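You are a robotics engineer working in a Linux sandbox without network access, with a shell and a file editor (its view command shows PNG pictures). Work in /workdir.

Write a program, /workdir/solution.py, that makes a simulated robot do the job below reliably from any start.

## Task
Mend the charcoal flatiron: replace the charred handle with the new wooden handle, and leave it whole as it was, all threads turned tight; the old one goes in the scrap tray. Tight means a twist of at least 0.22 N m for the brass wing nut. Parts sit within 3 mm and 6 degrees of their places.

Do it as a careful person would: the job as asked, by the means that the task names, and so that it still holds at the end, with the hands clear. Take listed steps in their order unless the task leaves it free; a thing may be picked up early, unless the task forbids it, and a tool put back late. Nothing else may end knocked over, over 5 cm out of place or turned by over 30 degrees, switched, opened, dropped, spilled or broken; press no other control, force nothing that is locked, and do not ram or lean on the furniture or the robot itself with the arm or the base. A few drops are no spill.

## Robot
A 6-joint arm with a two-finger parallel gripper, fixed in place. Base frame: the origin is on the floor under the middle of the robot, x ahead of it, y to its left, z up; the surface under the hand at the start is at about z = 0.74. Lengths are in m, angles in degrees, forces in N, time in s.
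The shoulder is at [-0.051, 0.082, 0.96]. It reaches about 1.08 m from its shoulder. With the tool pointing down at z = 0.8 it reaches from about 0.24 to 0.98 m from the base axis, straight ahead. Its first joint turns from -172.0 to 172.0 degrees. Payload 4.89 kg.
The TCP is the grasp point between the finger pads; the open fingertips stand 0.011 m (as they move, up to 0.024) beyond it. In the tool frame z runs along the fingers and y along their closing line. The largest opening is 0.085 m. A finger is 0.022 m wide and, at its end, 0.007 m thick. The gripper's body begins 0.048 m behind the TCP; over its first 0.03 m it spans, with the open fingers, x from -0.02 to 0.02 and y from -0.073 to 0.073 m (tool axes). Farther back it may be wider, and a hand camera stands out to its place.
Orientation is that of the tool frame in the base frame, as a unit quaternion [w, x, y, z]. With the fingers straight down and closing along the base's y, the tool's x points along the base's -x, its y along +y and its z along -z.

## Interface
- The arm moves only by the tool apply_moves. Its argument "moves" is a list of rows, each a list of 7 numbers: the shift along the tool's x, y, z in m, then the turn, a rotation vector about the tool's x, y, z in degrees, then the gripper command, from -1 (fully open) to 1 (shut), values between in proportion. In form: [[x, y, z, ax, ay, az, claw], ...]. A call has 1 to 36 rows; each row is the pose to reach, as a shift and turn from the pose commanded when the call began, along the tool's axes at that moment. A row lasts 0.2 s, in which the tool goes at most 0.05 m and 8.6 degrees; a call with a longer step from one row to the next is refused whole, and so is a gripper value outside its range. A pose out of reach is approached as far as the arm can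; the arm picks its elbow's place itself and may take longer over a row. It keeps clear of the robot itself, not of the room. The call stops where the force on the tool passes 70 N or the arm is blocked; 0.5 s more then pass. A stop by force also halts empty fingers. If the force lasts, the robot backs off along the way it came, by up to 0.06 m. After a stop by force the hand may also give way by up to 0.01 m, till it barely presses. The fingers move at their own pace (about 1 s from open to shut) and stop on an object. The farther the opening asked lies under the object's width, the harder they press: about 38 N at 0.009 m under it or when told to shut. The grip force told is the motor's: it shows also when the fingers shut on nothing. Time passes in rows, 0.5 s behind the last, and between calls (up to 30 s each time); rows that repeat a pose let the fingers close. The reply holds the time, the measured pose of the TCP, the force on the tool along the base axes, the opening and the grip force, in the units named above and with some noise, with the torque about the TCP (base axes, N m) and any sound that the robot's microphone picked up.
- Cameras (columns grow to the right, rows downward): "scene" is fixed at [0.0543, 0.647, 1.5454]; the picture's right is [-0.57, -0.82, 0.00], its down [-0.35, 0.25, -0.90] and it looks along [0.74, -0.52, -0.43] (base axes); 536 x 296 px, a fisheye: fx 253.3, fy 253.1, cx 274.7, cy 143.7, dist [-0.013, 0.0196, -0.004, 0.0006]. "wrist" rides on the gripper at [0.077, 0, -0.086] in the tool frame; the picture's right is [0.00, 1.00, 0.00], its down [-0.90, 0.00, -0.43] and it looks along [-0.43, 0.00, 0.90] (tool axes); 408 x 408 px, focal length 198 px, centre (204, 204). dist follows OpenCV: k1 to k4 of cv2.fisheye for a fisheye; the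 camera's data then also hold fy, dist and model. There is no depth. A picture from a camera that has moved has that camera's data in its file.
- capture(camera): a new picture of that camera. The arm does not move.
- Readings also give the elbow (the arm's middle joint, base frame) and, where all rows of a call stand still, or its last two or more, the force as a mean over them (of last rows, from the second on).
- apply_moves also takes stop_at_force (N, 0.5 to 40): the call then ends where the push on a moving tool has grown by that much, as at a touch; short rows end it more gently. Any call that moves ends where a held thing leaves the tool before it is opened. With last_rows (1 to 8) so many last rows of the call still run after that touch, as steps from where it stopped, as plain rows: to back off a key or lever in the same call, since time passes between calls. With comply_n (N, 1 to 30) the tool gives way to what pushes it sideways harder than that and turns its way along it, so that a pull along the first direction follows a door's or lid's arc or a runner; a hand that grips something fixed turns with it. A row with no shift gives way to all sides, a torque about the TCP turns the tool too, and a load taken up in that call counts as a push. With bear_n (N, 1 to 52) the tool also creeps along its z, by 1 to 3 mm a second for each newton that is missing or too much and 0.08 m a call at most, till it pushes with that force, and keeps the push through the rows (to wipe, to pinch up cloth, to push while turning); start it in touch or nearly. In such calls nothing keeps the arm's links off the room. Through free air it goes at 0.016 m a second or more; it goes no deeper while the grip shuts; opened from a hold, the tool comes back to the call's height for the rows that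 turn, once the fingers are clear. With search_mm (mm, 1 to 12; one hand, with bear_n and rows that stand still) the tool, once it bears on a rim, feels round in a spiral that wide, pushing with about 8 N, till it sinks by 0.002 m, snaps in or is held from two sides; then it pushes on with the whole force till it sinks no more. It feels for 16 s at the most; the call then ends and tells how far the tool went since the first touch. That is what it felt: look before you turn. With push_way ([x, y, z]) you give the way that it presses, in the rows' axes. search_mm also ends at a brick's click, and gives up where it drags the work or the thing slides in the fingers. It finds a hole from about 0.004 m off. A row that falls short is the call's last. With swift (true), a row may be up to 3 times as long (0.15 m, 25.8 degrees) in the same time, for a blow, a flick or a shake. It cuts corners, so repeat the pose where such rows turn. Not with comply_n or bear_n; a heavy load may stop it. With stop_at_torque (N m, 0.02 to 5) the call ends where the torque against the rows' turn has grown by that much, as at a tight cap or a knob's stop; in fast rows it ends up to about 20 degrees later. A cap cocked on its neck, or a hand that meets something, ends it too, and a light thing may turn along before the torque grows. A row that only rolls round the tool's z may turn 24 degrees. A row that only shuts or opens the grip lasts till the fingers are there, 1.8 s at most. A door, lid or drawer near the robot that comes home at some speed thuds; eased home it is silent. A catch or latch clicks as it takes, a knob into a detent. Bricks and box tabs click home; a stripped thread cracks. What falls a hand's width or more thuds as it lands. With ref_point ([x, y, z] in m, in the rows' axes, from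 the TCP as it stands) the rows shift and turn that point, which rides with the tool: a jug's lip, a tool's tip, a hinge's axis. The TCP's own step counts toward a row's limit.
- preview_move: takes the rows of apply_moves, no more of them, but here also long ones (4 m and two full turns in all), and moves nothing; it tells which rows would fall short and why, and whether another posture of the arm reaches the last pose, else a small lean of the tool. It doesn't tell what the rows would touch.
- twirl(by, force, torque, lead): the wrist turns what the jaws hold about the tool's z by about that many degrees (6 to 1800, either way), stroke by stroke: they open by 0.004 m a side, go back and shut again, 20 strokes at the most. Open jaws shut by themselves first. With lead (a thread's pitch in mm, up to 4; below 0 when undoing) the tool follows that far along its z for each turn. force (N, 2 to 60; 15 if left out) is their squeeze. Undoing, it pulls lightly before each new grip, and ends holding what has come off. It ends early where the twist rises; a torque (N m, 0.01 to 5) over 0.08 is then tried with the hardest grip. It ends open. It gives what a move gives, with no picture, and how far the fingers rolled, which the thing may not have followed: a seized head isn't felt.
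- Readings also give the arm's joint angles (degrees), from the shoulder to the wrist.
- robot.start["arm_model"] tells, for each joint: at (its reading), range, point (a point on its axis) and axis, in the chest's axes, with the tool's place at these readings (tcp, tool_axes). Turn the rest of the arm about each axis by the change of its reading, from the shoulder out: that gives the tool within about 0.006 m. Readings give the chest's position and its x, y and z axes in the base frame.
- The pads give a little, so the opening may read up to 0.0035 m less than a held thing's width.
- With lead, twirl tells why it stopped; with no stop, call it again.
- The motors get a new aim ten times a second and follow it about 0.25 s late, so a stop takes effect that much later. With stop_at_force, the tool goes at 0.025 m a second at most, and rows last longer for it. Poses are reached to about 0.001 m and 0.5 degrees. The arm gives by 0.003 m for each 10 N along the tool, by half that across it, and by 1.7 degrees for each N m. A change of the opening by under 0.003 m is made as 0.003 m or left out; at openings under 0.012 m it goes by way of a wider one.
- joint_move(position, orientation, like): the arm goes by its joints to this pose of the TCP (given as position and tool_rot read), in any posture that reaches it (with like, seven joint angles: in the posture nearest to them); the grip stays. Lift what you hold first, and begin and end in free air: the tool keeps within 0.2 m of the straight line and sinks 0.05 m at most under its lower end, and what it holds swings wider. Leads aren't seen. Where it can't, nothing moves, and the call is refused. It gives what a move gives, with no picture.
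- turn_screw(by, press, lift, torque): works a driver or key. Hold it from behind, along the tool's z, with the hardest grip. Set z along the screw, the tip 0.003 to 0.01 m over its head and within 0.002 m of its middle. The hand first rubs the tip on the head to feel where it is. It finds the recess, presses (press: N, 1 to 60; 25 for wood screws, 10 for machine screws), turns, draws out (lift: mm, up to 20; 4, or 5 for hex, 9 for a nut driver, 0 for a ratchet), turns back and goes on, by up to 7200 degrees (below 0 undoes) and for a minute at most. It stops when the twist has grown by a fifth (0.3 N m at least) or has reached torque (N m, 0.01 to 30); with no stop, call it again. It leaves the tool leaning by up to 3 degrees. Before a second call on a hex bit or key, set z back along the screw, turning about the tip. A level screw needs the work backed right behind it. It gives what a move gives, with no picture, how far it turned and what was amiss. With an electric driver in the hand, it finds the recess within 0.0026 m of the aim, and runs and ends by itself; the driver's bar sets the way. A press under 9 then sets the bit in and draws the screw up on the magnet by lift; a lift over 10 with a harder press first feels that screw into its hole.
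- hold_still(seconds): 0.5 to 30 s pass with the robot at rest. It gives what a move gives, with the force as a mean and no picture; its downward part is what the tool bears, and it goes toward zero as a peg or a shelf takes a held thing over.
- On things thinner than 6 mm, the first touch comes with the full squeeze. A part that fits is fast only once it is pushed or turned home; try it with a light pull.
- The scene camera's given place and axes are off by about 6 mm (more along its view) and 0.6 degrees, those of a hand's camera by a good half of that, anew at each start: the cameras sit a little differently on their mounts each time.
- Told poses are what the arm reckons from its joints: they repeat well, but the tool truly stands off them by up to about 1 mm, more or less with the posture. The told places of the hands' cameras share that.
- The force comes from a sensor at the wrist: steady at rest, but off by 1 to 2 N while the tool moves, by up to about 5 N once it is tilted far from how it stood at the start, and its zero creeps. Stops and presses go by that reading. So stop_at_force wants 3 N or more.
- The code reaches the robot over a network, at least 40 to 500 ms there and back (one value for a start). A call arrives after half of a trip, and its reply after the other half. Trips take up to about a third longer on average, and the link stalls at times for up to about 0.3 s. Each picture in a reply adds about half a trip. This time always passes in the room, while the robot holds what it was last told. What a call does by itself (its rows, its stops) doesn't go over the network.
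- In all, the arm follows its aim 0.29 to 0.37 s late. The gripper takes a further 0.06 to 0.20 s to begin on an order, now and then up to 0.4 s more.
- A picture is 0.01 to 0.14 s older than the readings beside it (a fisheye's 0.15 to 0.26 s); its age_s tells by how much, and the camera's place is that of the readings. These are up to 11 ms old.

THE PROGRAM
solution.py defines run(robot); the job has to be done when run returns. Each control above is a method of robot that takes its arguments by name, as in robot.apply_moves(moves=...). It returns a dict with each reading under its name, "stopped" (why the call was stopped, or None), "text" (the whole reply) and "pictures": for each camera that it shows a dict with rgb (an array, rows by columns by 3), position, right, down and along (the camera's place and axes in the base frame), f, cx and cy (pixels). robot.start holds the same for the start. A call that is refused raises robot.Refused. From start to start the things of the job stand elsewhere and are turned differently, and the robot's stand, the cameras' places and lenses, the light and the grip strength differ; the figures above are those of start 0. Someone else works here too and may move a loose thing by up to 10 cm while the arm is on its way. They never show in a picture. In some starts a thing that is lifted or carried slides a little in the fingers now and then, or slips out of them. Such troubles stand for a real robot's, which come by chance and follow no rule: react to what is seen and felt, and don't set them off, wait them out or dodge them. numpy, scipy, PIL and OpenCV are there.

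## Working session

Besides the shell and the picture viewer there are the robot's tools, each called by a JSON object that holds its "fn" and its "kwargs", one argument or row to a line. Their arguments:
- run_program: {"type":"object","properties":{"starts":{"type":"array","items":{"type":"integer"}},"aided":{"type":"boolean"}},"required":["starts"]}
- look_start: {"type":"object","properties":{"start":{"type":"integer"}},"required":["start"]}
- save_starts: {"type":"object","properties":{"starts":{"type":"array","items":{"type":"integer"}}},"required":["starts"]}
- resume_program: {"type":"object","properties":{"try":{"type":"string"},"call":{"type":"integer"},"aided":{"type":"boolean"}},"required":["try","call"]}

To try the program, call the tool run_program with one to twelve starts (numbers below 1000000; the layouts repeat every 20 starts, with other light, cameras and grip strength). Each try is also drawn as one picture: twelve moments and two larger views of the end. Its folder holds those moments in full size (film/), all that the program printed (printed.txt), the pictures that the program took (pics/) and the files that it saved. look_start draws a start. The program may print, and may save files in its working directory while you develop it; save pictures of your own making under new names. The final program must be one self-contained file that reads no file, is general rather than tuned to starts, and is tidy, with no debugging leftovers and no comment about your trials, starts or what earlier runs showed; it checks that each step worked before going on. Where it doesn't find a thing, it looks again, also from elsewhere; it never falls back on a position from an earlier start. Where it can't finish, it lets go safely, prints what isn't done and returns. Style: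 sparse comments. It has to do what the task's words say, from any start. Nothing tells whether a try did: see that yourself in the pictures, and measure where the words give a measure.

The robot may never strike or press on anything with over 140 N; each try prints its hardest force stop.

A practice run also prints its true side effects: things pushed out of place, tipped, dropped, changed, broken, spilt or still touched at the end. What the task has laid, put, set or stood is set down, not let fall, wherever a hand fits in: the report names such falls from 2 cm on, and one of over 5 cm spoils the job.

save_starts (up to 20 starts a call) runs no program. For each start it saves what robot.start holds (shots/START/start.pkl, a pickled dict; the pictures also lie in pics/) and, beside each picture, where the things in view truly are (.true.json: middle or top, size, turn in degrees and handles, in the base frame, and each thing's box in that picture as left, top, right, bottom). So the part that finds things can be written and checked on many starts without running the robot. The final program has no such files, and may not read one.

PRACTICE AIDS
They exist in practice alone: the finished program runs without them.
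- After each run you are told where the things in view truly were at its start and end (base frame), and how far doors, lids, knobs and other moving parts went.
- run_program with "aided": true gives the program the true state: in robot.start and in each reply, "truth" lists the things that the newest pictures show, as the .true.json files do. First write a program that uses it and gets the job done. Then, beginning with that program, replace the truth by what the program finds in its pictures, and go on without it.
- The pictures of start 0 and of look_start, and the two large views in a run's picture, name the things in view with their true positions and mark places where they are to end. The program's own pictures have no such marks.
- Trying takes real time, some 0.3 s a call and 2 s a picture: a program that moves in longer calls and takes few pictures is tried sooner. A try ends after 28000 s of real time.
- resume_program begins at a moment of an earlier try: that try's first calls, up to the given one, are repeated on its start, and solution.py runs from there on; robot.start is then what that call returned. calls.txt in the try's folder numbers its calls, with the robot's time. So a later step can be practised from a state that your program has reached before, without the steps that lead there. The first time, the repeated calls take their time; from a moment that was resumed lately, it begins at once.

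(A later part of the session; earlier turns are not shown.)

```bash
cd /workdir && ls && cat solution.py
```

```text
lib0.py
lib1.py
mont.py
my
pics
runs
shots
solution.py
start0
import numpy as np, pickle, cv2
from scipy.spatial.transform import Rotation as Rot

_log = open('log.txt', 'w')
def log(*a): print(*a, file=_log, flush=True)
def quat_R(q):
    return Rot.from_quat([q[1], q[2], q[3], q[0]]).as_matrix()
DOWN = np.diag([-1.0, 1.0, -1.0])
UP = np.array([0, 0, 1.0])
def down(yaw, pitch=0.0):
    return Rot.from_euler('z', yaw, degrees=True).as_matrix() @ DOWN @ Rot.from_euler('y', pitch, degrees=True).as_matrix()
def claw(w):
    return float(np.clip(1 - 2 * w / 0.085, -1, 1))
def rotv(v): return Rot.from_rotvec(np.radians(v)).as_matrix()
def unit(yaw): return np.array([np.cos(np.radians(yaw)), np.sin(np.radians(yaw)), 0])

class Arm:
    def __init__(s, robot):
        s.r = robot; s.last = robot.start if 'position' in robot.start else robot.hold_still(seconds=0.5)
        s.g = claw(s.last['opening']) if s.last['grip_force'] < 10 else 1.0
        s.shots = []; s.cp, s.cR = s.p, s.R; s.bias = np.zeros(3); s.truth = {}
    @property
    def p(s): return np.array(s.last['position'])
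    @property
    def R(s): return quat_R(s.last['tool_rot'])
    @property
    def F(s): return np.array(s.last.get('mean force', s.last['contact_force'])) - s.bias
    def tare(s): s.bias = s.bias + s.F
    def note(s, tag, r):
        s.last = r
        R = s.R
        extra = [l.replace('the force on the tool changed by as much as was asked; the commanded pose now lies on the row\'s line, as far along as the tool got','force')[:170] for l in r['text'].split('\n') if l.split(':')[0] not in ('t','position','tool_rot','contact_force','moment','opening','grip_force','joint angles','elbow','chest position','chest axes','mean force',"joints allow a turn about the tool's z of")]
        log(f"{tag:5s} t{r['t']:.0f} p{np.round(s.p*1000,1)} e{np.round((s.p-s.cp)*1000,1)} y{np.degrees(np.arctan2(-R[0,1],R[1,1])):.1f} F{np.round(s.F,1)} Mz{r['moment'][2]} o{r['opening']*1000:.1f} g{r['grip_force']:.0f}", *extra)
        return r
    def rows(s, rows, tag='rows', **kw):
        r = s.r.apply_moves(moves=[[float(v) for v in row] for row in rows], **kw)
        s.g = rows[-1][6]; s.last = r
        if r['stopped'] or 'bear_n' in kw or 'comply_n' in kw:
            d = s.cR @ np.array(rows[-1][:3])
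            if r['stopped'] and "row's line" in r['text'] and np.linalg.norm(d) > 0.002:
                d /= np.linalg.norm(d); s.cp = s.cp + d * (d @ (s.p - s.cp))
            else:
                s.cp, s.cR = s.p, s.R
        else:
            s.cp = s.cp + s.cR @ np.array(rows[-1][:3]); s.cR = s.cR @ rotv(rows[-1][3:6])
        return s.note(tag, r)
    def go(s, p=None, R=None, g=None, step=0.04, ang=8.0, hold=0, tag='go', **kw):
        p = s.cp if p is None else np.array(p, float); R = s.cR if R is None else R
        g = s.g if g is None else g
        d = s.cR.T @ (p - s.cp); rv = np.degrees(Rot.from_matrix(s.cR.T @ R).as_rotvec())
        n = int(max(1, np.ceil(np.linalg.norm(d) / step), np.ceil(np.linalg.norm(rv) / ang)))
        if n + hold > 36:
            r = s.go((p + s.cp) / 2, s.cR @ rotv(rv / 2), g, step, ang, **kw)
            if r['stopped']: return r
            return s.go(p, R, g, step, ang, hold, tag, **kw)
        r = s.rows([[*(d * min(k, n) / n), *(rv * min(k, n) / n), g] for k in range(1, n + 1 + hold)], tag, **kw)
        if not r['stopped'] and np.linalg.norm(d) > 0.03:
            s.cp = s.cp + 0.25 * (s.p - s.cp)
            s.cR = s.cR @ rotv(0.25 * np.degrees(Rot.from_matrix(s.cR.T @ s.R).as_rotvec()))
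        return r
    @property
    def yaw(s): return np.degrees(np.arctan2(-s.cR[0, 1], s.cR[1, 1]))
    def j7_for(s, p, yaw):
        x, y = p[0] - 0.06, p[1]
        return np.degrees(np.arctan2(y, x) - np.arcsin(0.1333 / np.hypot(x, y))) - yaw
    def pick_yaw(s, p, yaw, period, j7):
        return min((yaw + period * k for k in range(-4, 5)), key=lambda y: abs(s.j7_for(p, y) - j7))
    def fly(s, p, yaw, pitch=0, **kw):
        cur = s.last['joint angles'][0] - s.last['joint angles'][6]
        if abs(yaw - cur) > 150:
            s.go((s.cp + p) / 2, down((yaw + cur) / 2), **kw)
        return s.go(p, down(yaw, pitch), **kw)
    def jaws(s, g, hold=2):
        return s.rows([[0, 0, 0, 0, 0, 0, g]] * (1 + hold), 'jaws')
    def shot(s, *names, tag=''):
        r = s.r.capture(camera='wrist')
        s.shots.append(dict(s.last, pictures=r['pictures'], truth=r.get('truth'), tag=tag))
        out = [f"{t['name'][-9:]} {t['centre']} y{t['yaw']} t{t['tilt']} {t['foot_top_z']}" for t in r.get('truth', []) if any(n in t['name'] for n in names)]
        if out: log('    ', ' | '.join(out))
        s.truth = r.get('truth')
        return s.truth
    def near(s, name, p):
        return min((t for t in s.truth if name in t['name']), key=lambda t: np.linalg.norm(np.array(t.get('centre', t.get('top'))) - p))
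    def save(s):
        pickle.dump(s.shots, open('shots.pkl', 'wb'))

S, O = claw(0.026), claw(0.047)
def unscrew(a, c, wing):
    yaw0 = a.pick_yaw(c, wing + 90, 180, 75)
    a.fly(np.array([*c[:2], 0.96]), yaw0, g=claw(0.048))
    a.shot()
    a.go([*c[:2], 0.9175], down(yaw0), step=0.02, hold=3); a.tare()
    a.shot('nut')
    a.jaws(S)
    for k in range(18):
        rows = []
        sh = a.cR.T @ (np.array([*a.F[:2], 0]) * 0.00008)
        x, y = sh[:2]
        if k:
            z, b = 0.0015 + np.clip(-(a.F[2] + 3.5) * 0.00015, -0.001, 0.001), 180
            rows += [[0, 0, z, 0, 0, 0, S], [0, 0, z, 0, 0, 0, O], [x, y, z, 0, 0, 0, O]]
            rows += [[x, y, z, 0, 0, 22.5 * i, O] for i in range(1, 9)]
            rows += [[x, y, z, 0, 0, 180, O]] * 1 + [[x, y, z, 0, 0, 180, S]]
        else:
            z, b = 0, 0
        rows += [[x, y, z - 0.002, 0, 0, b, S]]
        rows += [[x, y, z - 0.002, 0, 0, b - 22.5 * i, S] for i in range(1, 9)]
        rows += [[x, y, z - 0.002, 0, 0, b - 180, S]] * 3
        a.rows(rows, f'st{k}')
        up = 0
        while a.F[2] > -2 and up < 3:
            a.go(a.cp + 0.0015 * UP, hold=3, tag='pull'); up += 1
        if a.F[2] > -2: break
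    a.shot('nut')
    a.go(a.cp + 0.02 * UP, step=0.01)
    a.shot('nut')

def stretch(p, R):
    w = p - 0.242 * R[:, 2] - np.array([0.06, 0, 0.96])
    az = np.arctan2(w[1], w[0]) - np.arcsin(0.1333 / np.hypot(w[0], w[1]))
    e = np.array([np.cos(az), np.sin(az), 0])
    z = np.array([R[:, 2] @ e, R[2, 2]]); z /= np.linalg.norm(z)
    return np.hypot(w @ e + 0.0997 * z[1], w[2] - 0.0997 * z[0])

def lost(a): return a.last['grip_force'] < 8

def look_round(a, name, p):
    t = a.near(name, p); c = np.array(t['centre']); print('LOST', t, 'at', a.p, a.last['t'])
    az = np.degrees(np.arctan2(c[1], c[0]))
    a.go([*a.cp[:2], 0.98], g=-1)
    for dy in (-60, 60):
        a.fly(np.array([*c[:2], 0.95]), az + dy); a.shot(name, tag='fallen')
    return a.near(name, c)

def screw_on(a, c, wing, last):
    yaw0 = a.pick_yaw(c, wing + 90 + 28, 180, -85)
    a.fly(np.array([*c[:2], 0.945]), yaw0)
    if lost(a): return False
    a.go([*c[:2], 0.930], hold=3); a.shot('nut', tag='nut_over'); a.tare()
    if lost(a): return False
    n = a.near('nut', a.p); off = np.array(n['centre']) - a.p
    log('off', off, n['tilt'])
    if n['tilt'] > 2 or np.hypot(*off[:2]) > 0.0012: print('SLID nut', off, n['tilt'])
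    c = c - off * (np.abs(off) > 0.0012)
    a.go([*c[:2], 0.928])
    a.go([*c[:2], 0.912], step=0.001, stop_at_force=4, tag='touch')
    a.go(a.cp - 0.0015 * UP, hold=2, tag='press')
    a.rows([[0, 0, 0, 0, 0, 22.5 * i, S] for i in (1, 2, 3, 4, 5, 6, 7, 8, 8, 8)], 'first')
    a.go(a.cp + 0.003 * UP, hold=3, tag='pull')
    if a.F[2] > -1.5: print('not engaged'); return None
    a.go(a.cp - 0.002 * UP, hold=3, tag='back')
    for k in range(11):
        x, y = (a.cR.T @ (np.array([*a.F[:2], 0]) * 0.00008))[:2]
        z = np.clip(0.0005 - a.F[2] * 0.00015, -0.001, 0.001)
        rows = [[0, 0, 0, 0, 0, 0, O], [x, y, z, 0, 0, 0, O]]
        rows += [[x, y, z, 0, 0, -22.5 * i, O] for i in range(1, 9)]
        rows += [[x, y, z, 0, 0, -180, O]] * 1 + [[x, y, z, 0, 0, -180, S]]
        rows += [[x, y, z, 0, 0, -180 + (22.5 if k < 10 else 18) * i, S] for i in range(1, 9)]
        a.rows(rows + rows[-1:] * 2, f'st{k}')
    a.jaws(O); a.shot('nut', tag='nut_seat')
    a.rows([[0, 0, 0, 0, 0, -22.5 * i, O] for i in (1, 2, 3, 4, 4)])
    a.jaws(claw(0.024))
    a.go([*a.cp[:2], 0.9150], hold=2); a.jaws(claw(0.0175) if last else 1)
    G = a.g
    a.rows([[0, 0, 0, 0, 0, 9 * i, G] for i in (1, 2, 3, 4, 5, 6, 6, 6)], 'slack')
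    for k in range(30 if last else 14):
        r = a.rows([[0, 0, 0, 0, 0, 4, G]] * 3, 'bit')
        if k % 4 == 3: a.shot('nut', 'iron', tag='tighten')
        if not last and r['moment'][2] > 0.3 or 'crack' in r['text']: break
    a.jaws(claw(0.03)); a.go([*a.cp[:2], 0.96]); a.shot('nut', 'iron', tag='done')
    return True

def job(a, robot):
    a.truth = robot.start['truth']
    h = a.near('charred', 0); hc = np.array(h['centre']); u = unit(h['yaw']); v = unit(h['yaw'] + 90)
    tray = np.array([t for t in a.truth if t['name'] == 'scrap'][0]['top'])
    if v @ hc > 0: v = -v
    face = np.degrees(np.arctan2(-v[1], -v[0]))
    a.go([*a.p[:2], 1.04], down(0))
    a.fly(np.array([*(hc + 0.03 * v)[:2], 1.04]), face); a.shot(tag='over')
    az = a.j7_for(hc, 0)
    for dy in (135, 45, -45, -135):
        a.fly(np.array([*hc[:2], 0.96]), az + dy, hold=2); a.shot(tag='cal')
    a.go([*hc[:2], 0.925], g=1, hold=4)
    a.go([*hc[:2], 0.91], step=0.001, stop_at_force=3, tag='ztouch')
    a.go([*hc[:2], 0.96])
    spots = []
    for sgn in (-1, 1):
        unscrew(a, hc + sgn * 0.068 * u, h['yaw'])
        spot = hc + sgn * 0.05 * u + 0.1 * v
        if not lost(a): a.fly(np.array([*spot[:2], 0.95]), face)
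        if not lost(a): a.go([*spot[:2], 0.79], hold=1); a.shot('nut', tag='nut_low')
        if not lost(a): a.go([*spot[:2], 0.770], step=0.002, stop_at_force=3)
        if lost(a):
            a.shot('nut'); t = look_round(a, 'nut', a.p - 0.15 * UP)
            spots.append(np.array(t['centre'])); continue
        a.jaws(claw(0.05)); spots.append(spot)
        a.go([*spot[:2], 0.83]); a.shot('nut', tag='nut_down')
        a.go([*spot[:2], 0.96])
    y1 = h['yaw'] if u @ (hc - [0.06, 0, 0]) > 0 else h['yaw'] + 180
    pitch = next(p for p in (0, -15, -25, -32) if stretch(tray + 0.09 * UP, down(face, p)) < 0.80)
    print('pitch', pitch)
    dip = 0.0239 * np.cos(np.radians(pitch)) - 0.011 * np.sin(np.radians(pitch)) + 0.002
    back = down(y1, pitch)[:, 2] * 0.015 * [1, 1, 0]
    a.fly(np.array([*(hc - back)[:2], 0.95]), y1, pitch, g=claw(0.05))
    a.go([*(hc - back)[:2], 0.872 + dip], step=0.02, hold=3); a.tare()
    a.jaws(claw(0.018))
    a.go(a.cp + 0.03 * UP, step=0.005, tag='lift')
    if not lost(a): a.go(a.cp + 0.02 * UP)
    tp = tray - down(face, pitch)[:, 2] * 0.015 * [1, 1, 0]
    if not lost(a): a.go([*(0.5 * (tp + hc))[:2], 0.95], down(face, pitch))
    if not lost(a): a.go([*tp[:2], 0.87]); a.shot('charred', tag='old_hand')
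    if not lost(a): a.go([*tp[:2], 0.768 + dip], hold=2)
    if not lost(a): a.go([*tp[:2], 0.745 + dip], step=0.002, stop_at_force=3)
    if lost(a):
        a.shot('charred'); look_round(a, 'charred', 0)
    else:
        a.jaws(claw(0.045)); a.go([*tp[:2], 0.88]); a.shot('charred', tag='old_down')
    a.go([*(0.5 * (tp + hc))[:2], 0.96], down(face))
    a.go([*hc[:2], 0.96], down(face), g=-1, hold=2); a.shot('iron', tag='bare')
    a.fly(np.array([*hc[:2], 0.95]), y1, hold=2); a.shot('iron', tag='bare')
    studs = np.mean([t['centre'] for t in a.truth if 'iron' in t['name']], 0)
    for tries in range(2):
        n = a.near('new', 0); c = np.array(n['centre']); y = a.pick_yaw(c, n['yaw'], 180, 0)
        a.fly(np.array([*c[:2], 0.96]), y); a.shot('new', tag='new_high')
        n = a.near('new', 0); c2 = np.array(n['centre'])
        a.go([*c2[:2], 0.83], g=claw(0.06)); a.shot('new', tag='new_low')
        n = a.near('new', 0); c3 = np.array(n['centre']); y = a.pick_yaw(c, n['yaw'], 180, 0)
        if np.linalg.norm(c3 - c) > 0.003: print('MOVED', c, c2, c3)
        if n['tilt'] > 2: print('tilted', n); return
        a.fly(np.array([*c3[:2], 0.82]), y)
        a.go([*c3[:2], c3[2] + 0.016], step=0.02, hold=2)
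        a.jaws(claw(0.018)); a.shot('new', tag='new_grip')
        a.go([*c3[:2], 0.94])
        if not lost(a): a.fly(np.array([*hc[:2], 0.94]), y1)
        if not lost(a): a.go([*hc[:2], 0.926], hold=3); a.shot('new', tag='new_over'); a.tare()
        if not lost(a): break
        a.shot('new'); look_round(a, 'new', 0)
    else: return
    n = a.near('new', 0); off = np.array(n['centre']) - a.p; log('off', off)
    if n['tilt'] > 1 or np.hypot(*off[:2]) > 0.0012: print('SLID new', off, n['tilt'])
    a.go([*(hc - off * (np.abs(off) > 0.0012))[:2], 0.925])
    a.go(a.cp - 0.034 * UP, step=0.002, stop_at_force=6, tag='ins'); a.shot('new', 'iron', tag='new_in')
    if a.p[2] > 0.903: print('not in', a.p); return
    a.jaws(claw(0.05))
    a.go([*hc[:2], 0.96])
    a.fly(np.array([*hc[:2], 0.96]), face, hold=2); a.shot('new', 'iron', tag='new_on')
    for sgn, spot in zip((-1, 1), spots):
        for tries in range(2):
            a.fly(np.array([*spot[:2], 0.96]), face, g=claw(0.05)); a.shot('nut', tag='nut_high')
            n = a.near('nut', spot * [1, 1, 0] + 0.76 * UP); c = np.array(n['centre'])
            if np.linalg.norm((c - spot)[:2]) > 0.004: print('MOVED nut', spot, n)
            if n['tilt'] > 2 or c[2] > 0.765 or abs((c - hc) @ v) < 0.09: print('awkward', n); return
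            a.fly(np.array([*c[:2], 0.82]), a.pick_yaw(c, n['yaw'] + 90, 180, a.j7_for(c, face))); a.shot('nut', tag='nut_pre')
            a.go([*c[:2], c[2] + 0.017], step=0.02, hold=2); a.jaws(S)
            a.go([*c[:2], 0.945])
            r = not lost(a) and screw_on(a, hc + sgn * 0.068 * u, h['yaw'], sgn > 0)
            if r is None: return
            if r: break
            a.shot('nut'); spot = np.array(look_round(a, 'nut', a.p - 0.15 * UP)['centre'])
        else: return
    print('finished')

def run(robot):
    a = Arm(robot)
    try: job(a, robot)
    finally: a.save()
```

```bash
cd /workdir && ls runs | tail -30; ls runs/012_start2; cat runs/012_start2/log.txt | cut -c1-220 | tail -120
```

```text
002_start1
003_start0
004_start0
005_start0
006_start0
007_start0
008_start0
008_start1
008_start6
008_start7
009_start0
009_start6
009_start7
010_start0
011_start0
012_start1
012_start11
012_start14
012_start15
012_start16
012_start18
012_start2
012_start3
012_start5
012_start7
012_start8
012_start9
calls.txt
film
film.png
log.txt
pics
printed.txt
shots.pkl
solution.py
      wing nut [0.325, 0.556, 0.761] y180.0 t0 [0.752, 0.771] |  wing nut [0.426, 0.555, 0.761] y180.0 t0 [0.752, 0.771]
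go    t313 p[325.2 555.3 819.7] e[ 0.2 -0.7 -0.3] y90.2 F[ 0.3 -0.7  0.5] Mz-0.01 o50.0 g0
      wing nut [0.325, 0.556, 0.761] y180.0 t0 [0.752, 0.771] |  wing nut [0.426, 0.555, 0.761] y180.0 t0 [0.752, 0.771]
go    t315 p[324.6 555.6 778.2] e[-0.4 -0.4  0.2] y90.2 F[ 0.6 -0.1  0.4] Mz0.01 o50.0 g0
jaws  t317 p[324.6 555.7 778.4] e[-0.3 -0.2  0.3] y90.2 F[ 0.5 -0.1  0.9] Mz0.02 o35.7 g31
go    t319 p[324.5 555.7 945.4] e[-0.5 -0.3  0.4] y90.2 F[ 0.4 -0.2 -0.6] Mz0.0 o35.7 g31
go    t321 p[307.9 656.  945. ] e[-0.1  1.   0. ] y117.7 F[ 0.4 -0.6  0.4] Mz-0.01 o35.7 g31
go    t322 p[307.9 655.5 929.5] e[-0.1  0.5 -0.5] y117.7 F[0.2 0.  0.1] Mz-0.03 o35.7 g31
      wing nut [0.308, 0.655, 0.913] y-152.0 t0 [0.903, 0.922] |  wing nut [0.426, 0.555, 0.761] y180.0 t0 [0.752, 0.771]
off [ 1.00e-04 -5.00e-04 -1.65e-02] 0
go    t324 p[307.8 655.3 927.8] e[-0.2  0.3 -0.2] y117.7 F[-0.1  0.   0. ] Mz-0.02 o35.7 g31
touch t326 p[308.1 655.4 920.2] e[0.1 0.4 0. ] y117.7 F[-0.1 -0.5  1. ] Mz0.01 o35.7 g31 stopped in row 9: force
press t327 p[308.1 655.4 920.2] e[0.1 0.4 1.5] y117.7 F[-0.3 -0.5  3.1] Mz0.01 o35.7 g31
first t330 p[308.3 655.2 919.7] e[0.3 0.2 1. ] y-62.1 F[-0.  -0.4  3.3] Mz0.02 o35.7 g31
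pull  t332 p[308.3 655.2 919.7] e[ 0.3  0.2 -2. ] y-61.8 F[ 0.3  0.2 -4.2] Mz-0.05 o35.7 g31
back  t333 p[308.3 655.2 919.7] e[ 0.3  0.2 -0. ] y-61.8 F[-0.4 -0.8 -0.5] Mz-0.05 o35.7 g32
st0   t340 p[308.1 655.  918.8] e[ 0.1  0.1 -0.3] y-62.3 F[0.2 0.1 0. ] Mz-0.01 o35.7 g36
st1   t347 p[308.4 655.  919.6] e[0.4 0.1 1. ] y-62.4 F[ 0.4 -2.5  0.3] Mz0.01 o35.7 g30
st2   t354 p[308.4 655.1 919.3] e[0.4 0.4 1.1] y-62.1 F[-0.2 -0.2  1.1] Mz0.0 o35.7 g30
st3   t360 p[308.  655.1 917.8] e[ 0.   0.4 -0. ] y-61.8 F[-0.1  0.1  0.4] Mz0.04 o35.7 g36
st4   t367 p[308.1 654.8 917.5] e[0.1 0.1 0.1] y-62.1 F[-0.5 -0.3  0.5] Mz0.01 o35.7 g30
st5   t374 p[308.  655.2 917.1] e[0.  0.5 0.1] y-62.1 F[0.  0.  0.2] Mz0.03 o35.7 g29
st6   t380 p[308.1 654.9 916.6] e[0.1 0.2 0.1] y-62.2 F[-0.6 -0.5  0.3] Mz-0.01 o35.7 g36
st7   t387 p[308.  655.3 916. ] e[ 0.1  0.6 -0.1] y-62.3 F[0.1 0.4 0.4] Mz0.02 o35.7 g30
st8   t393 p[308.3 654.8 915.7] e[0.4 0.1 0.1] y-62.3 F[ 0.  -0.5  0.4] Mz0.0 o35.7 g36
st9   t400 p[308.1 655.2 915.5] e[0.2 0.5 0.3] y-62.0 F[-0.1  0.   0.3] Mz0.01 o35.7 g29
st10  t406 p[308.3 655.  915.7] e[0.4 0.3 1. ] y-26.2 F[0.  0.3 3.3] Mz0.04 o35.7 g30
jaws  t408 p[308.3 655.  914.7] e[ 0.4  0.3 -0. ] y-26.2 F[-0.2 -0.2  0.9] Mz-0.01 o47.6 g0
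      wing nut [0.308, 0.655, 0.897] y-117.0 t0 [0.888, 0.907] |  wing nut [0.426, 0.555, 0.761] y180.0 t0 [0.752, 0.771]
rows  t410 p[308.1 654.9 914.6] e[ 0.2  0.2 -0.1] y63.8 F[-0.7 -0.1  0.2] Mz0.01 o47.6 g0
jaws  t411 p[308.  654.9 914.7] e[ 0.1  0.2 -0. ] y63.8 F[-0.1 -0.2  0.5] Mz0.0 o24.5 g0
go    t413 p[308.  654.9 914.7] e[ 0.1  0.2 -0.3] y63.8 F[-0.4 -0.3  0.3] Mz0.0 o24.5 g0
jaws  t415 p[307.9 655.1 915.6] e[-0.   0.4  0.6] y63.8 F[-0.4 -0.4  0.5] Mz-0.01 o15.0 g36
slack t417 p[308.2 655.1 916.6] e[0.3 0.4 1.6] y9.6 F[-0.2 -0.6  3.1] Mz-0.06 o14.0 g37
bit   t418 p[308.2 655.1 916.7] e[0.3 0.4 1.7] y5.7 F[-0.4 -0.2  2.9] Mz0.06 o13.6 g36
bit   t420 p[308.2 655.1 916.8] e[0.3 0.4 1.8] y2.2 F[-0.3 -0.2  2.7] Mz0.12 o13.6 g37
bit   t421 p[308.2 655.1 916.8] e[0.3 0.4 1.8] y-1.8 F[-0.3 -0.1  3.2] Mz0.14 o13.6 g36
bit   t423 p[308.2 655.1 916.8] e[0.3 0.4 1.8] y-5.5 F[-0.3 -0.1  2.9] Mz0.21 o13.6 g37
      wing nut [0.308, 0.655, 0.897] y-162.0 t0 [0.888, 0.907] |  wing nut [0.426, 0.555, 0.761] y180.0 t0 [0.752, 0.771] |  flatiron [0.362, 0.655, 0.823] y0.0 t0 [0.752, 0.895]
bit   t424 p[308.2 655.1 916.8] e[0.3 0.4 1.8] y-9.4 F[-0.1 -0.4  3.2] Mz0.26 o13.6 g37
bit   t426 p[308.2 655.1 916.8] e[0.3 0.4 1.8] y-13.6 F[-0.2 -0.2  3.4] Mz0.27 o14.0 g37
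bit   t427 p[308.2 655.1 916.8] e[0.3 0.4 1.8] y-17.4 F[ 0.  -0.1  3.2] Mz0.37 o14.0 g36
jaws  t429 p[308.1 655.  915.4] e[0.2 0.3 0.4] y-17.9 F[-0.2  0.   0.9] Mz0.01 o30.1 g0
go    t430 p[308.  654.8 960.1] e[0.1 0.1 0.1] y-17.9 F[ 0.1 -0.3 -0.4] Mz0.02 o30.1 g0
      wing nut [0.308, 0.655, 0.897] y-173.0 t0 [0.888, 0.907] |  flatiron [0.362, 0.655, 0.823] y0.0 t0 [0.752, 0.895]
go    t434 p[426.2 554.9 960.4] e[ 0.2 -0.1  0.4] y89.9 F[-0.5 -0.2  0.4] Mz-0.01 o50.0 g0
      wing nut [0.426, 0.555, 0.761] y180.0 t0 [0.752, 0.771]
go    t436 p[425.7 554.9 820.8] e[-0.3 -0.1  0.8] y89.8 F[ 0.  -0.1 -0. ] Mz0.0 o50.0 g0
      wing nut [0.426, 0.555, 0.761] y180.0 t0 [0.752, 0.771]
go    t438 p[425.3 554.8 778.5] e[-0.7 -0.2  0.5] y89.8 F[-0.2 -0.   0.4] Mz-0.02 o50.0 g0
jaws  t440 p[425.3 554.9 778.8] e[-0.5 -0.1  0.7] y89.8 F[-0.2 -0.2  0.8] Mz-0.03 o35.7 g31
go    t442 p[425.7 555.1 945. ] e[-0.3  0.1  0. ] y89.8 F[-0.4 -0.1  0.2] Mz-0.02 o35.7 g31
go    t443 p[443.9 655.1 944.9] e[-0.1  0.1 -0.1] y117.7 F[-0.3 -0.1 -0.2] Mz-0.02 o35.7 g31
go    t445 p[444.  655.2 930.1] e[0.  0.2 0.1] y118.2 F[-0.2 -0.   0.1] Mz0.01 o35.7 g32
      wing nut [0.308, 0.655, 0.897] y-173.0 t0 [0.888, 0.907] |  wing nut [0.443, 0.655, 0.913] y-152.0 t0 [0.903, 0.922]
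off [-0.001  -0.0002 -0.0171] 0
go    t446 p[443.9 655.1 927.9] e[-0.1  0.1 -0.1] y118.2 F[-0.  -0.5  0.4] Mz0.01 o35.7 g32
touch t449 p[444.2 654.7 920.7] e[ 0.2 -0.3  0. ] y118.2 F[ 1.4 -1.2 -0.2] Mz0.0 o35.7 g31 stopped in row 9: force
press t450 p[444.2 654.7 920.7] e[ 0.2 -0.3  1.5] y118.2 F[ 0.4 -0.8  2.3] Mz0.0 o35.7 g31
first t453 p[443.8 655.  920.3] e[-0.2  0.   1.1] y-62.3 F[0.2 0.1 2.9] Mz0.05 o35.7 g32
pull  t454 p[443.8 655.  920.3] e[-0.2  0.  -1.9] y-62.0 F[ 0.4  0.2 -4.6] Mz-0.03 o35.7 g32
back  t456 p[443.8 655.  920.3] e[-0.2  0.   0.1] y-62.0 F[-0.4 -0.7 -1.6] Mz-0.02 o35.7 g32
st0   t462 p[444.2 654.9 919.3] e[ 0.2 -0.  -0.2] y-61.8 F[-0.2 -0.4  0.1] Mz-0.01 o35.7 g29
st1   t469 p[444.1 655.  919.1] e[0.1 0.1 0.1] y-62.0 F[-0.3 -0.3  0.2] Mz-0.01 o35.7 g36
st2   t475 p[444.3 655.  918.3] e[ 0.4  0.1 -0.2] y-61.8 F[-0.1 -0.3 -0.1] Mz0.0 o35.7 g29
st3   t482 p[444.3 654.9 918. ] e[0.4 0.  0. ] y-61.8 F[0.  0.1 0.1] Mz-0.01 o35.7 g36
st4   t488 p[444.2 654.9 917.5] e[ 0.3  0.  -0. ] y-61.8 F[-0.3 -0.2  0.3] Mz0.01 o35.7 g30
st5   t495 p[444.2 654.8 916.7] e[ 0.3 -0.1 -0.4] y-61.8 F[-0.5 -0.1  0.4] Mz0.01 o35.7 g36
st6   t502 p[444.1 654.8 916.4] e[ 0.2 -0.1 -0.2] y-61.7 F[-0.  -0.1  0.2] Mz-0.03 o35.7 g30
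st7   t508 p[444.3 654.7 916.2] e[ 0.4 -0.1  0.1] y-62.0 F[-0.2 -0.1  0.2] Mz-0.02 o35.7 g36
st8   t514 p[444.2 654.9 915.7] e[0.4 0.1 0. ] y-61.8 F[-0.2 -0.1  0.1] Mz0.01 o35.7 g30
st9   t521 p[444.3 654.6 915.8] e[ 0.5 -0.2  0.6] y-61.8 F[-0.1 -0.2  0.6] Mz0.01 o35.7 g30
st10  t527 p[444.3 654.8 915.7] e[ 0.5 -0.   0.9] y-26.1 F[-0.3  0.2  2.9] Mz0.0 o35.7 g30
jaws  t529 p[444.2 655.  914.3] e[ 0.4  0.2 -0.5] y-25.9 F[-0.2  0.1  0.8] Mz0.0 o47.6 g0
      wing nut [0.308, 0.655, 0.897] y-173.0 t0 [0.888, 0.907] |  wing nut [0.444, 0.655, 0.897] y-116.0 t0 [0.888, 0.907]
rows  t531 p[444.3 655.  914.4] e[ 0.5  0.2 -0.4] y64.4 F[-0.  -0.5 -0.2] Mz0.02 o47.6 g0
jaws  t533 p[444.3 655.  914.5] e[ 0.5  0.2 -0.3] y64.3 F[-0.2 -0.1  0.2] Mz0.0 o23.4 g0
go    t534 p[444.3 655.  914.4] e[ 0.5  0.2 -0.6] y64.3 F[ 0.  -0.2  0. ] Mz-0.01 o23.4 g0
jaws  t536 p[444.3 655.  914.4] e[ 0.5  0.2 -0.6] y64.3 F[ 0.  -0.1  0. ] Mz0.0 o17.5 g0
slack t538 p[444.2 654.9 914.8] e[ 0.4  0.1 -0.2] y10.3 F[-0.1 -0.3 -1.1] Mz0.04 o17.8 g1
bit   t540 p[444.2 654.9 914.8] e[ 0.4  0.1 -0.2] y6.2 F[-0.  -0.4 -0.4] Mz0.04 o17.8 g1
bit   t541 p[444.2 654.9 914.8] e[ 0.4  0.1 -0.2] y2.3 F[-0.1 -0.1 -0.2] Mz0.06 o18.5 g2
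bit   t542 p[444.2 654.9 914.8] e[ 0.4  0.1 -0.2] y-1.7 F[-0.1 -0.2 -0. ] Mz0.07 o18.5 g3
bit   t544 p[444.2 654.9 914.8] e[ 0.4  0.1 -0.2] y-5.5 F[-0.3 -0.2 -0.3] Mz0.11 o18.9 g3
      wing nut [0.444, 0.655, 0.897] y-151.0 t0 [0.888, 0.907] |  flatiron [0.362, 0.655, 0.823] y0.0 t0 [0.752, 0.895]
bit   t546 p[444.1 654.9 914.7] e[ 0.3  0.1 -0.3] y-9.9 F[-0.2 -0.3  0.2] Mz-0.02 o17.8 g0
bit   t548 p[444.1 654.9 914.7] e[ 0.3  0.1 -0.3] y-13.9 F[-0.   0.   0.1] Mz-0.01 o17.8 g0
bit   t550 p[444.1 654.9 914.7] e[ 0.3  0.1 -0.3] y-17.9 F[ 0.1 -0.3 -0.2] Mz0.0 o19.9 g1
bit   t552 p[443.9 654.9 914.4] e[ 0.1  0.1 -0.6] y-21.8 F[-0.2 -0.1 -0.1] Mz0.02 o20.3 g0
      wing nut [0.308, 0.655, 0.897] y-173.0 t0 [0.888, 0.907] |  wing nut [0.444, 0.655, 0.897] y-173.0 t0 [0.888, 0.907] |  flatiron [0.362, 0.655, 0.823] y0.0 t0 [0.752, 0.895]
bit   t553 p[443.9 654.9 914.4] e[ 0.1  0.1 -0.6] y-25.7 F[-0.3 -0.4 -0. ] Mz0.05 o17.8 g1
bit   t556 p[444.  654.9 914.3] e[ 0.2  0.1 -0.7] y-29.3 F[-0.  -0.3 -0. ] Mz0.5 o19.6 g18
bit   t557 p[443.9 654.9 914.3] e[ 0.1  0.1 -0.7] y-33.0 F[0.1 0.  0. ] Mz0.53 o19.2 g17
bit   t558 p[443.9 654.9 914.3] e[ 0.1  0.1 -0.7] y-36.7 F[ 0.4 -0.4  0.3] Mz0.56 o19.6 g18
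      wing nut [0.308, 0.655, 0.897] y-173.0 t0 [0.888, 0.907] |  wing nut [0.444, 0.655, 0.897] y179.0 t0 [0.888, 0.907] |  flatiron [0.362, 0.655, 0.823] y0.0 t0 [0.752, 0.895]
bit   t560 p[443.9 654.9 914.3] e[ 0.1  0.1 -0.7] y-40.7 F[ 0.1 -0.3  0.3] Mz0.63 o19.6 g17
bit   t561 p[443.9 654.9 914.3] e[ 0.1  0.1 -0.7] y-44.8 F[ 0.  -0.  -0.1] Mz0.68 o19.6 g18
bit   t564 p[444.  654.9 914.2] e[ 0.2  0.1 -0.8] y-48.9 F[ 0.4 -0.6 -0.3] Mz0.67 o19.9 g20
bit   t565 p[443.9 654.9 914.2] e[ 0.1  0.1 -0.8] y-52.4 F[-0.  -0.8 -0. ] Mz0.82 o19.9 g20
      wing nut [0.308, 0.655, 0.897] y-173.0 t0 [0.888, 0.907] |  wing nut [0.444, 0.655, 0.897] y165.0 t0 [0.888, 0.907] |  flatiron [0.362, 0.655, 0.823] y0.0 t0 [0.752, 0.895]
bit   t567 p[444.  654.8 914.2] e[ 0.2 -0.  -0.8] y-56.3 F[ 0.1 -0.8  0. ] Mz0.85 o20.3 g21
bit   t569 p[444.  654.8 914.3] e[ 0.2 -0.  -0.7] y-60.4 F[ 0.  -0.7 -0.1] Mz0.77 o20.6 g22
bit   t571 p[444.  654.8 914.3] e[ 0.2 -0.  -0.7] y-64.7 F[ 0.  -1.  -0.3] Mz0.81 o21.3 g20
bit   t572 p[444.  654.8 914.4] e[ 0.2 -0.  -0.6] y-68.1 F[-0.1 -1.2 -0.1] Mz1.04 o22.0 g22
      wing nut [0.444, 0.655, 0.897] y152.0 t0 [0.888, 0.907] |  flatiron [0.362, 0.655, 0.823] y0.0 t0 [0.752, 0.895]
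bit   t574 p[444.  654.8 914.4] e[ 0.2 -0.  -0.6] y-72.2 F[-0.  -1.  -0.4] Mz1.09 o22.4 g23
bit   t576 p[443.9 654.8 914.4] e[ 0.1 -0.  -0.6] y-75.9 F[-0.4 -1.5 -0.4] Mz1.1 o22.7 g24
bit   t578 p[443.9 654.8 914.5] e[ 0.1 -0.  -0.5] y-80.3 F[-0.1 -1.3 -0.4] Mz1.06 o23.1 g23
bit   t579 p[443.8 654.8 914.5] e[-0.  -0.  -0.5] y-83.8 F[-0.3 -1.1 -0.6] Mz1.26 o23.4 g25
      wing nut [0.308, 0.656, 0.897] y-173.0 t0 [0.888, 0.907] |  wing nut [0.444, 0.655, 0.897] y139.0 t0 [0.888, 0.907] |  flatiron [0.362, 0.655, 0.823] y-1.0 t0 [0.752, 0.895]
bit   t581 p[443.8 654.8 914.5] e[-0.  -0.  -0.5] y-87.7 F[-0.2 -1.3 -0.4] Mz1.3 o24.1 g26
bit   t582 p[443.8 654.8 914.5] e[-0.  -0.  -0.5] y-91.3 F[-0.2 -1.3 -0.3] Mz1.37 o24.5 g27
bit   t584 p[443.8 654.8 914.6] e[-0.  -0.  -0.4] y-95.4 F[ 0.  -1.1 -0.1] Mz1.44 o24.5 g27
bit   t585 p[443.8 654.7 914.6] e[-0.  -0.1 -0.4] y-99.2 F[ 0.1 -1.2 -0.6] Mz1.51 o24.5 g37
      wing nut [0.308, 0.656, 0.897] y-173.0 t0 [0.888, 0.907] |  wing nut [0.444, 0.654, 0.897] y125.0 t0 [0.888, 0.907] |  flatiron [0.362, 0.655, 0.823] y-1.0 t0 [0.752, 0.895]
bit   t587 p[443.9 654.8 914.6] e[ 0.1 -0.  -0.4] y-103.2 F[-0.  -1.1 -0.5] Mz1.58 o24.5 g37
bit   t588 p[443.8 654.7 914.6] e[-0.  -0.1 -0.4] y-107.1 F[-0.2 -1.1 -0.4] Mz1.68 o24.5 g36
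jaws  t590 p[444.1 655.  914.5] e[ 0.3  0.2 -0.5] y-109.7 F[-0.2 -0.1 -1. ] Mz-0.01 o30.4 g0
go    t592 p[444.1 654.7 959.8] e[ 0.3 -0.1 -0.2] y-109.7 F[-0.3 -0.3  0.4] Mz-0.01 o30.4 g0
      wing nut [0.308, 0.656, 0.897] y-173.0 t0 [0.888, 0.907] |  wing nut [0.444, 0.654, 0.897] y117.0 t0 [0.888, 0.907] |  flatiron [0.362, 0.656, 0.823] y-1.0 t0 [0.752, 0.895]
```

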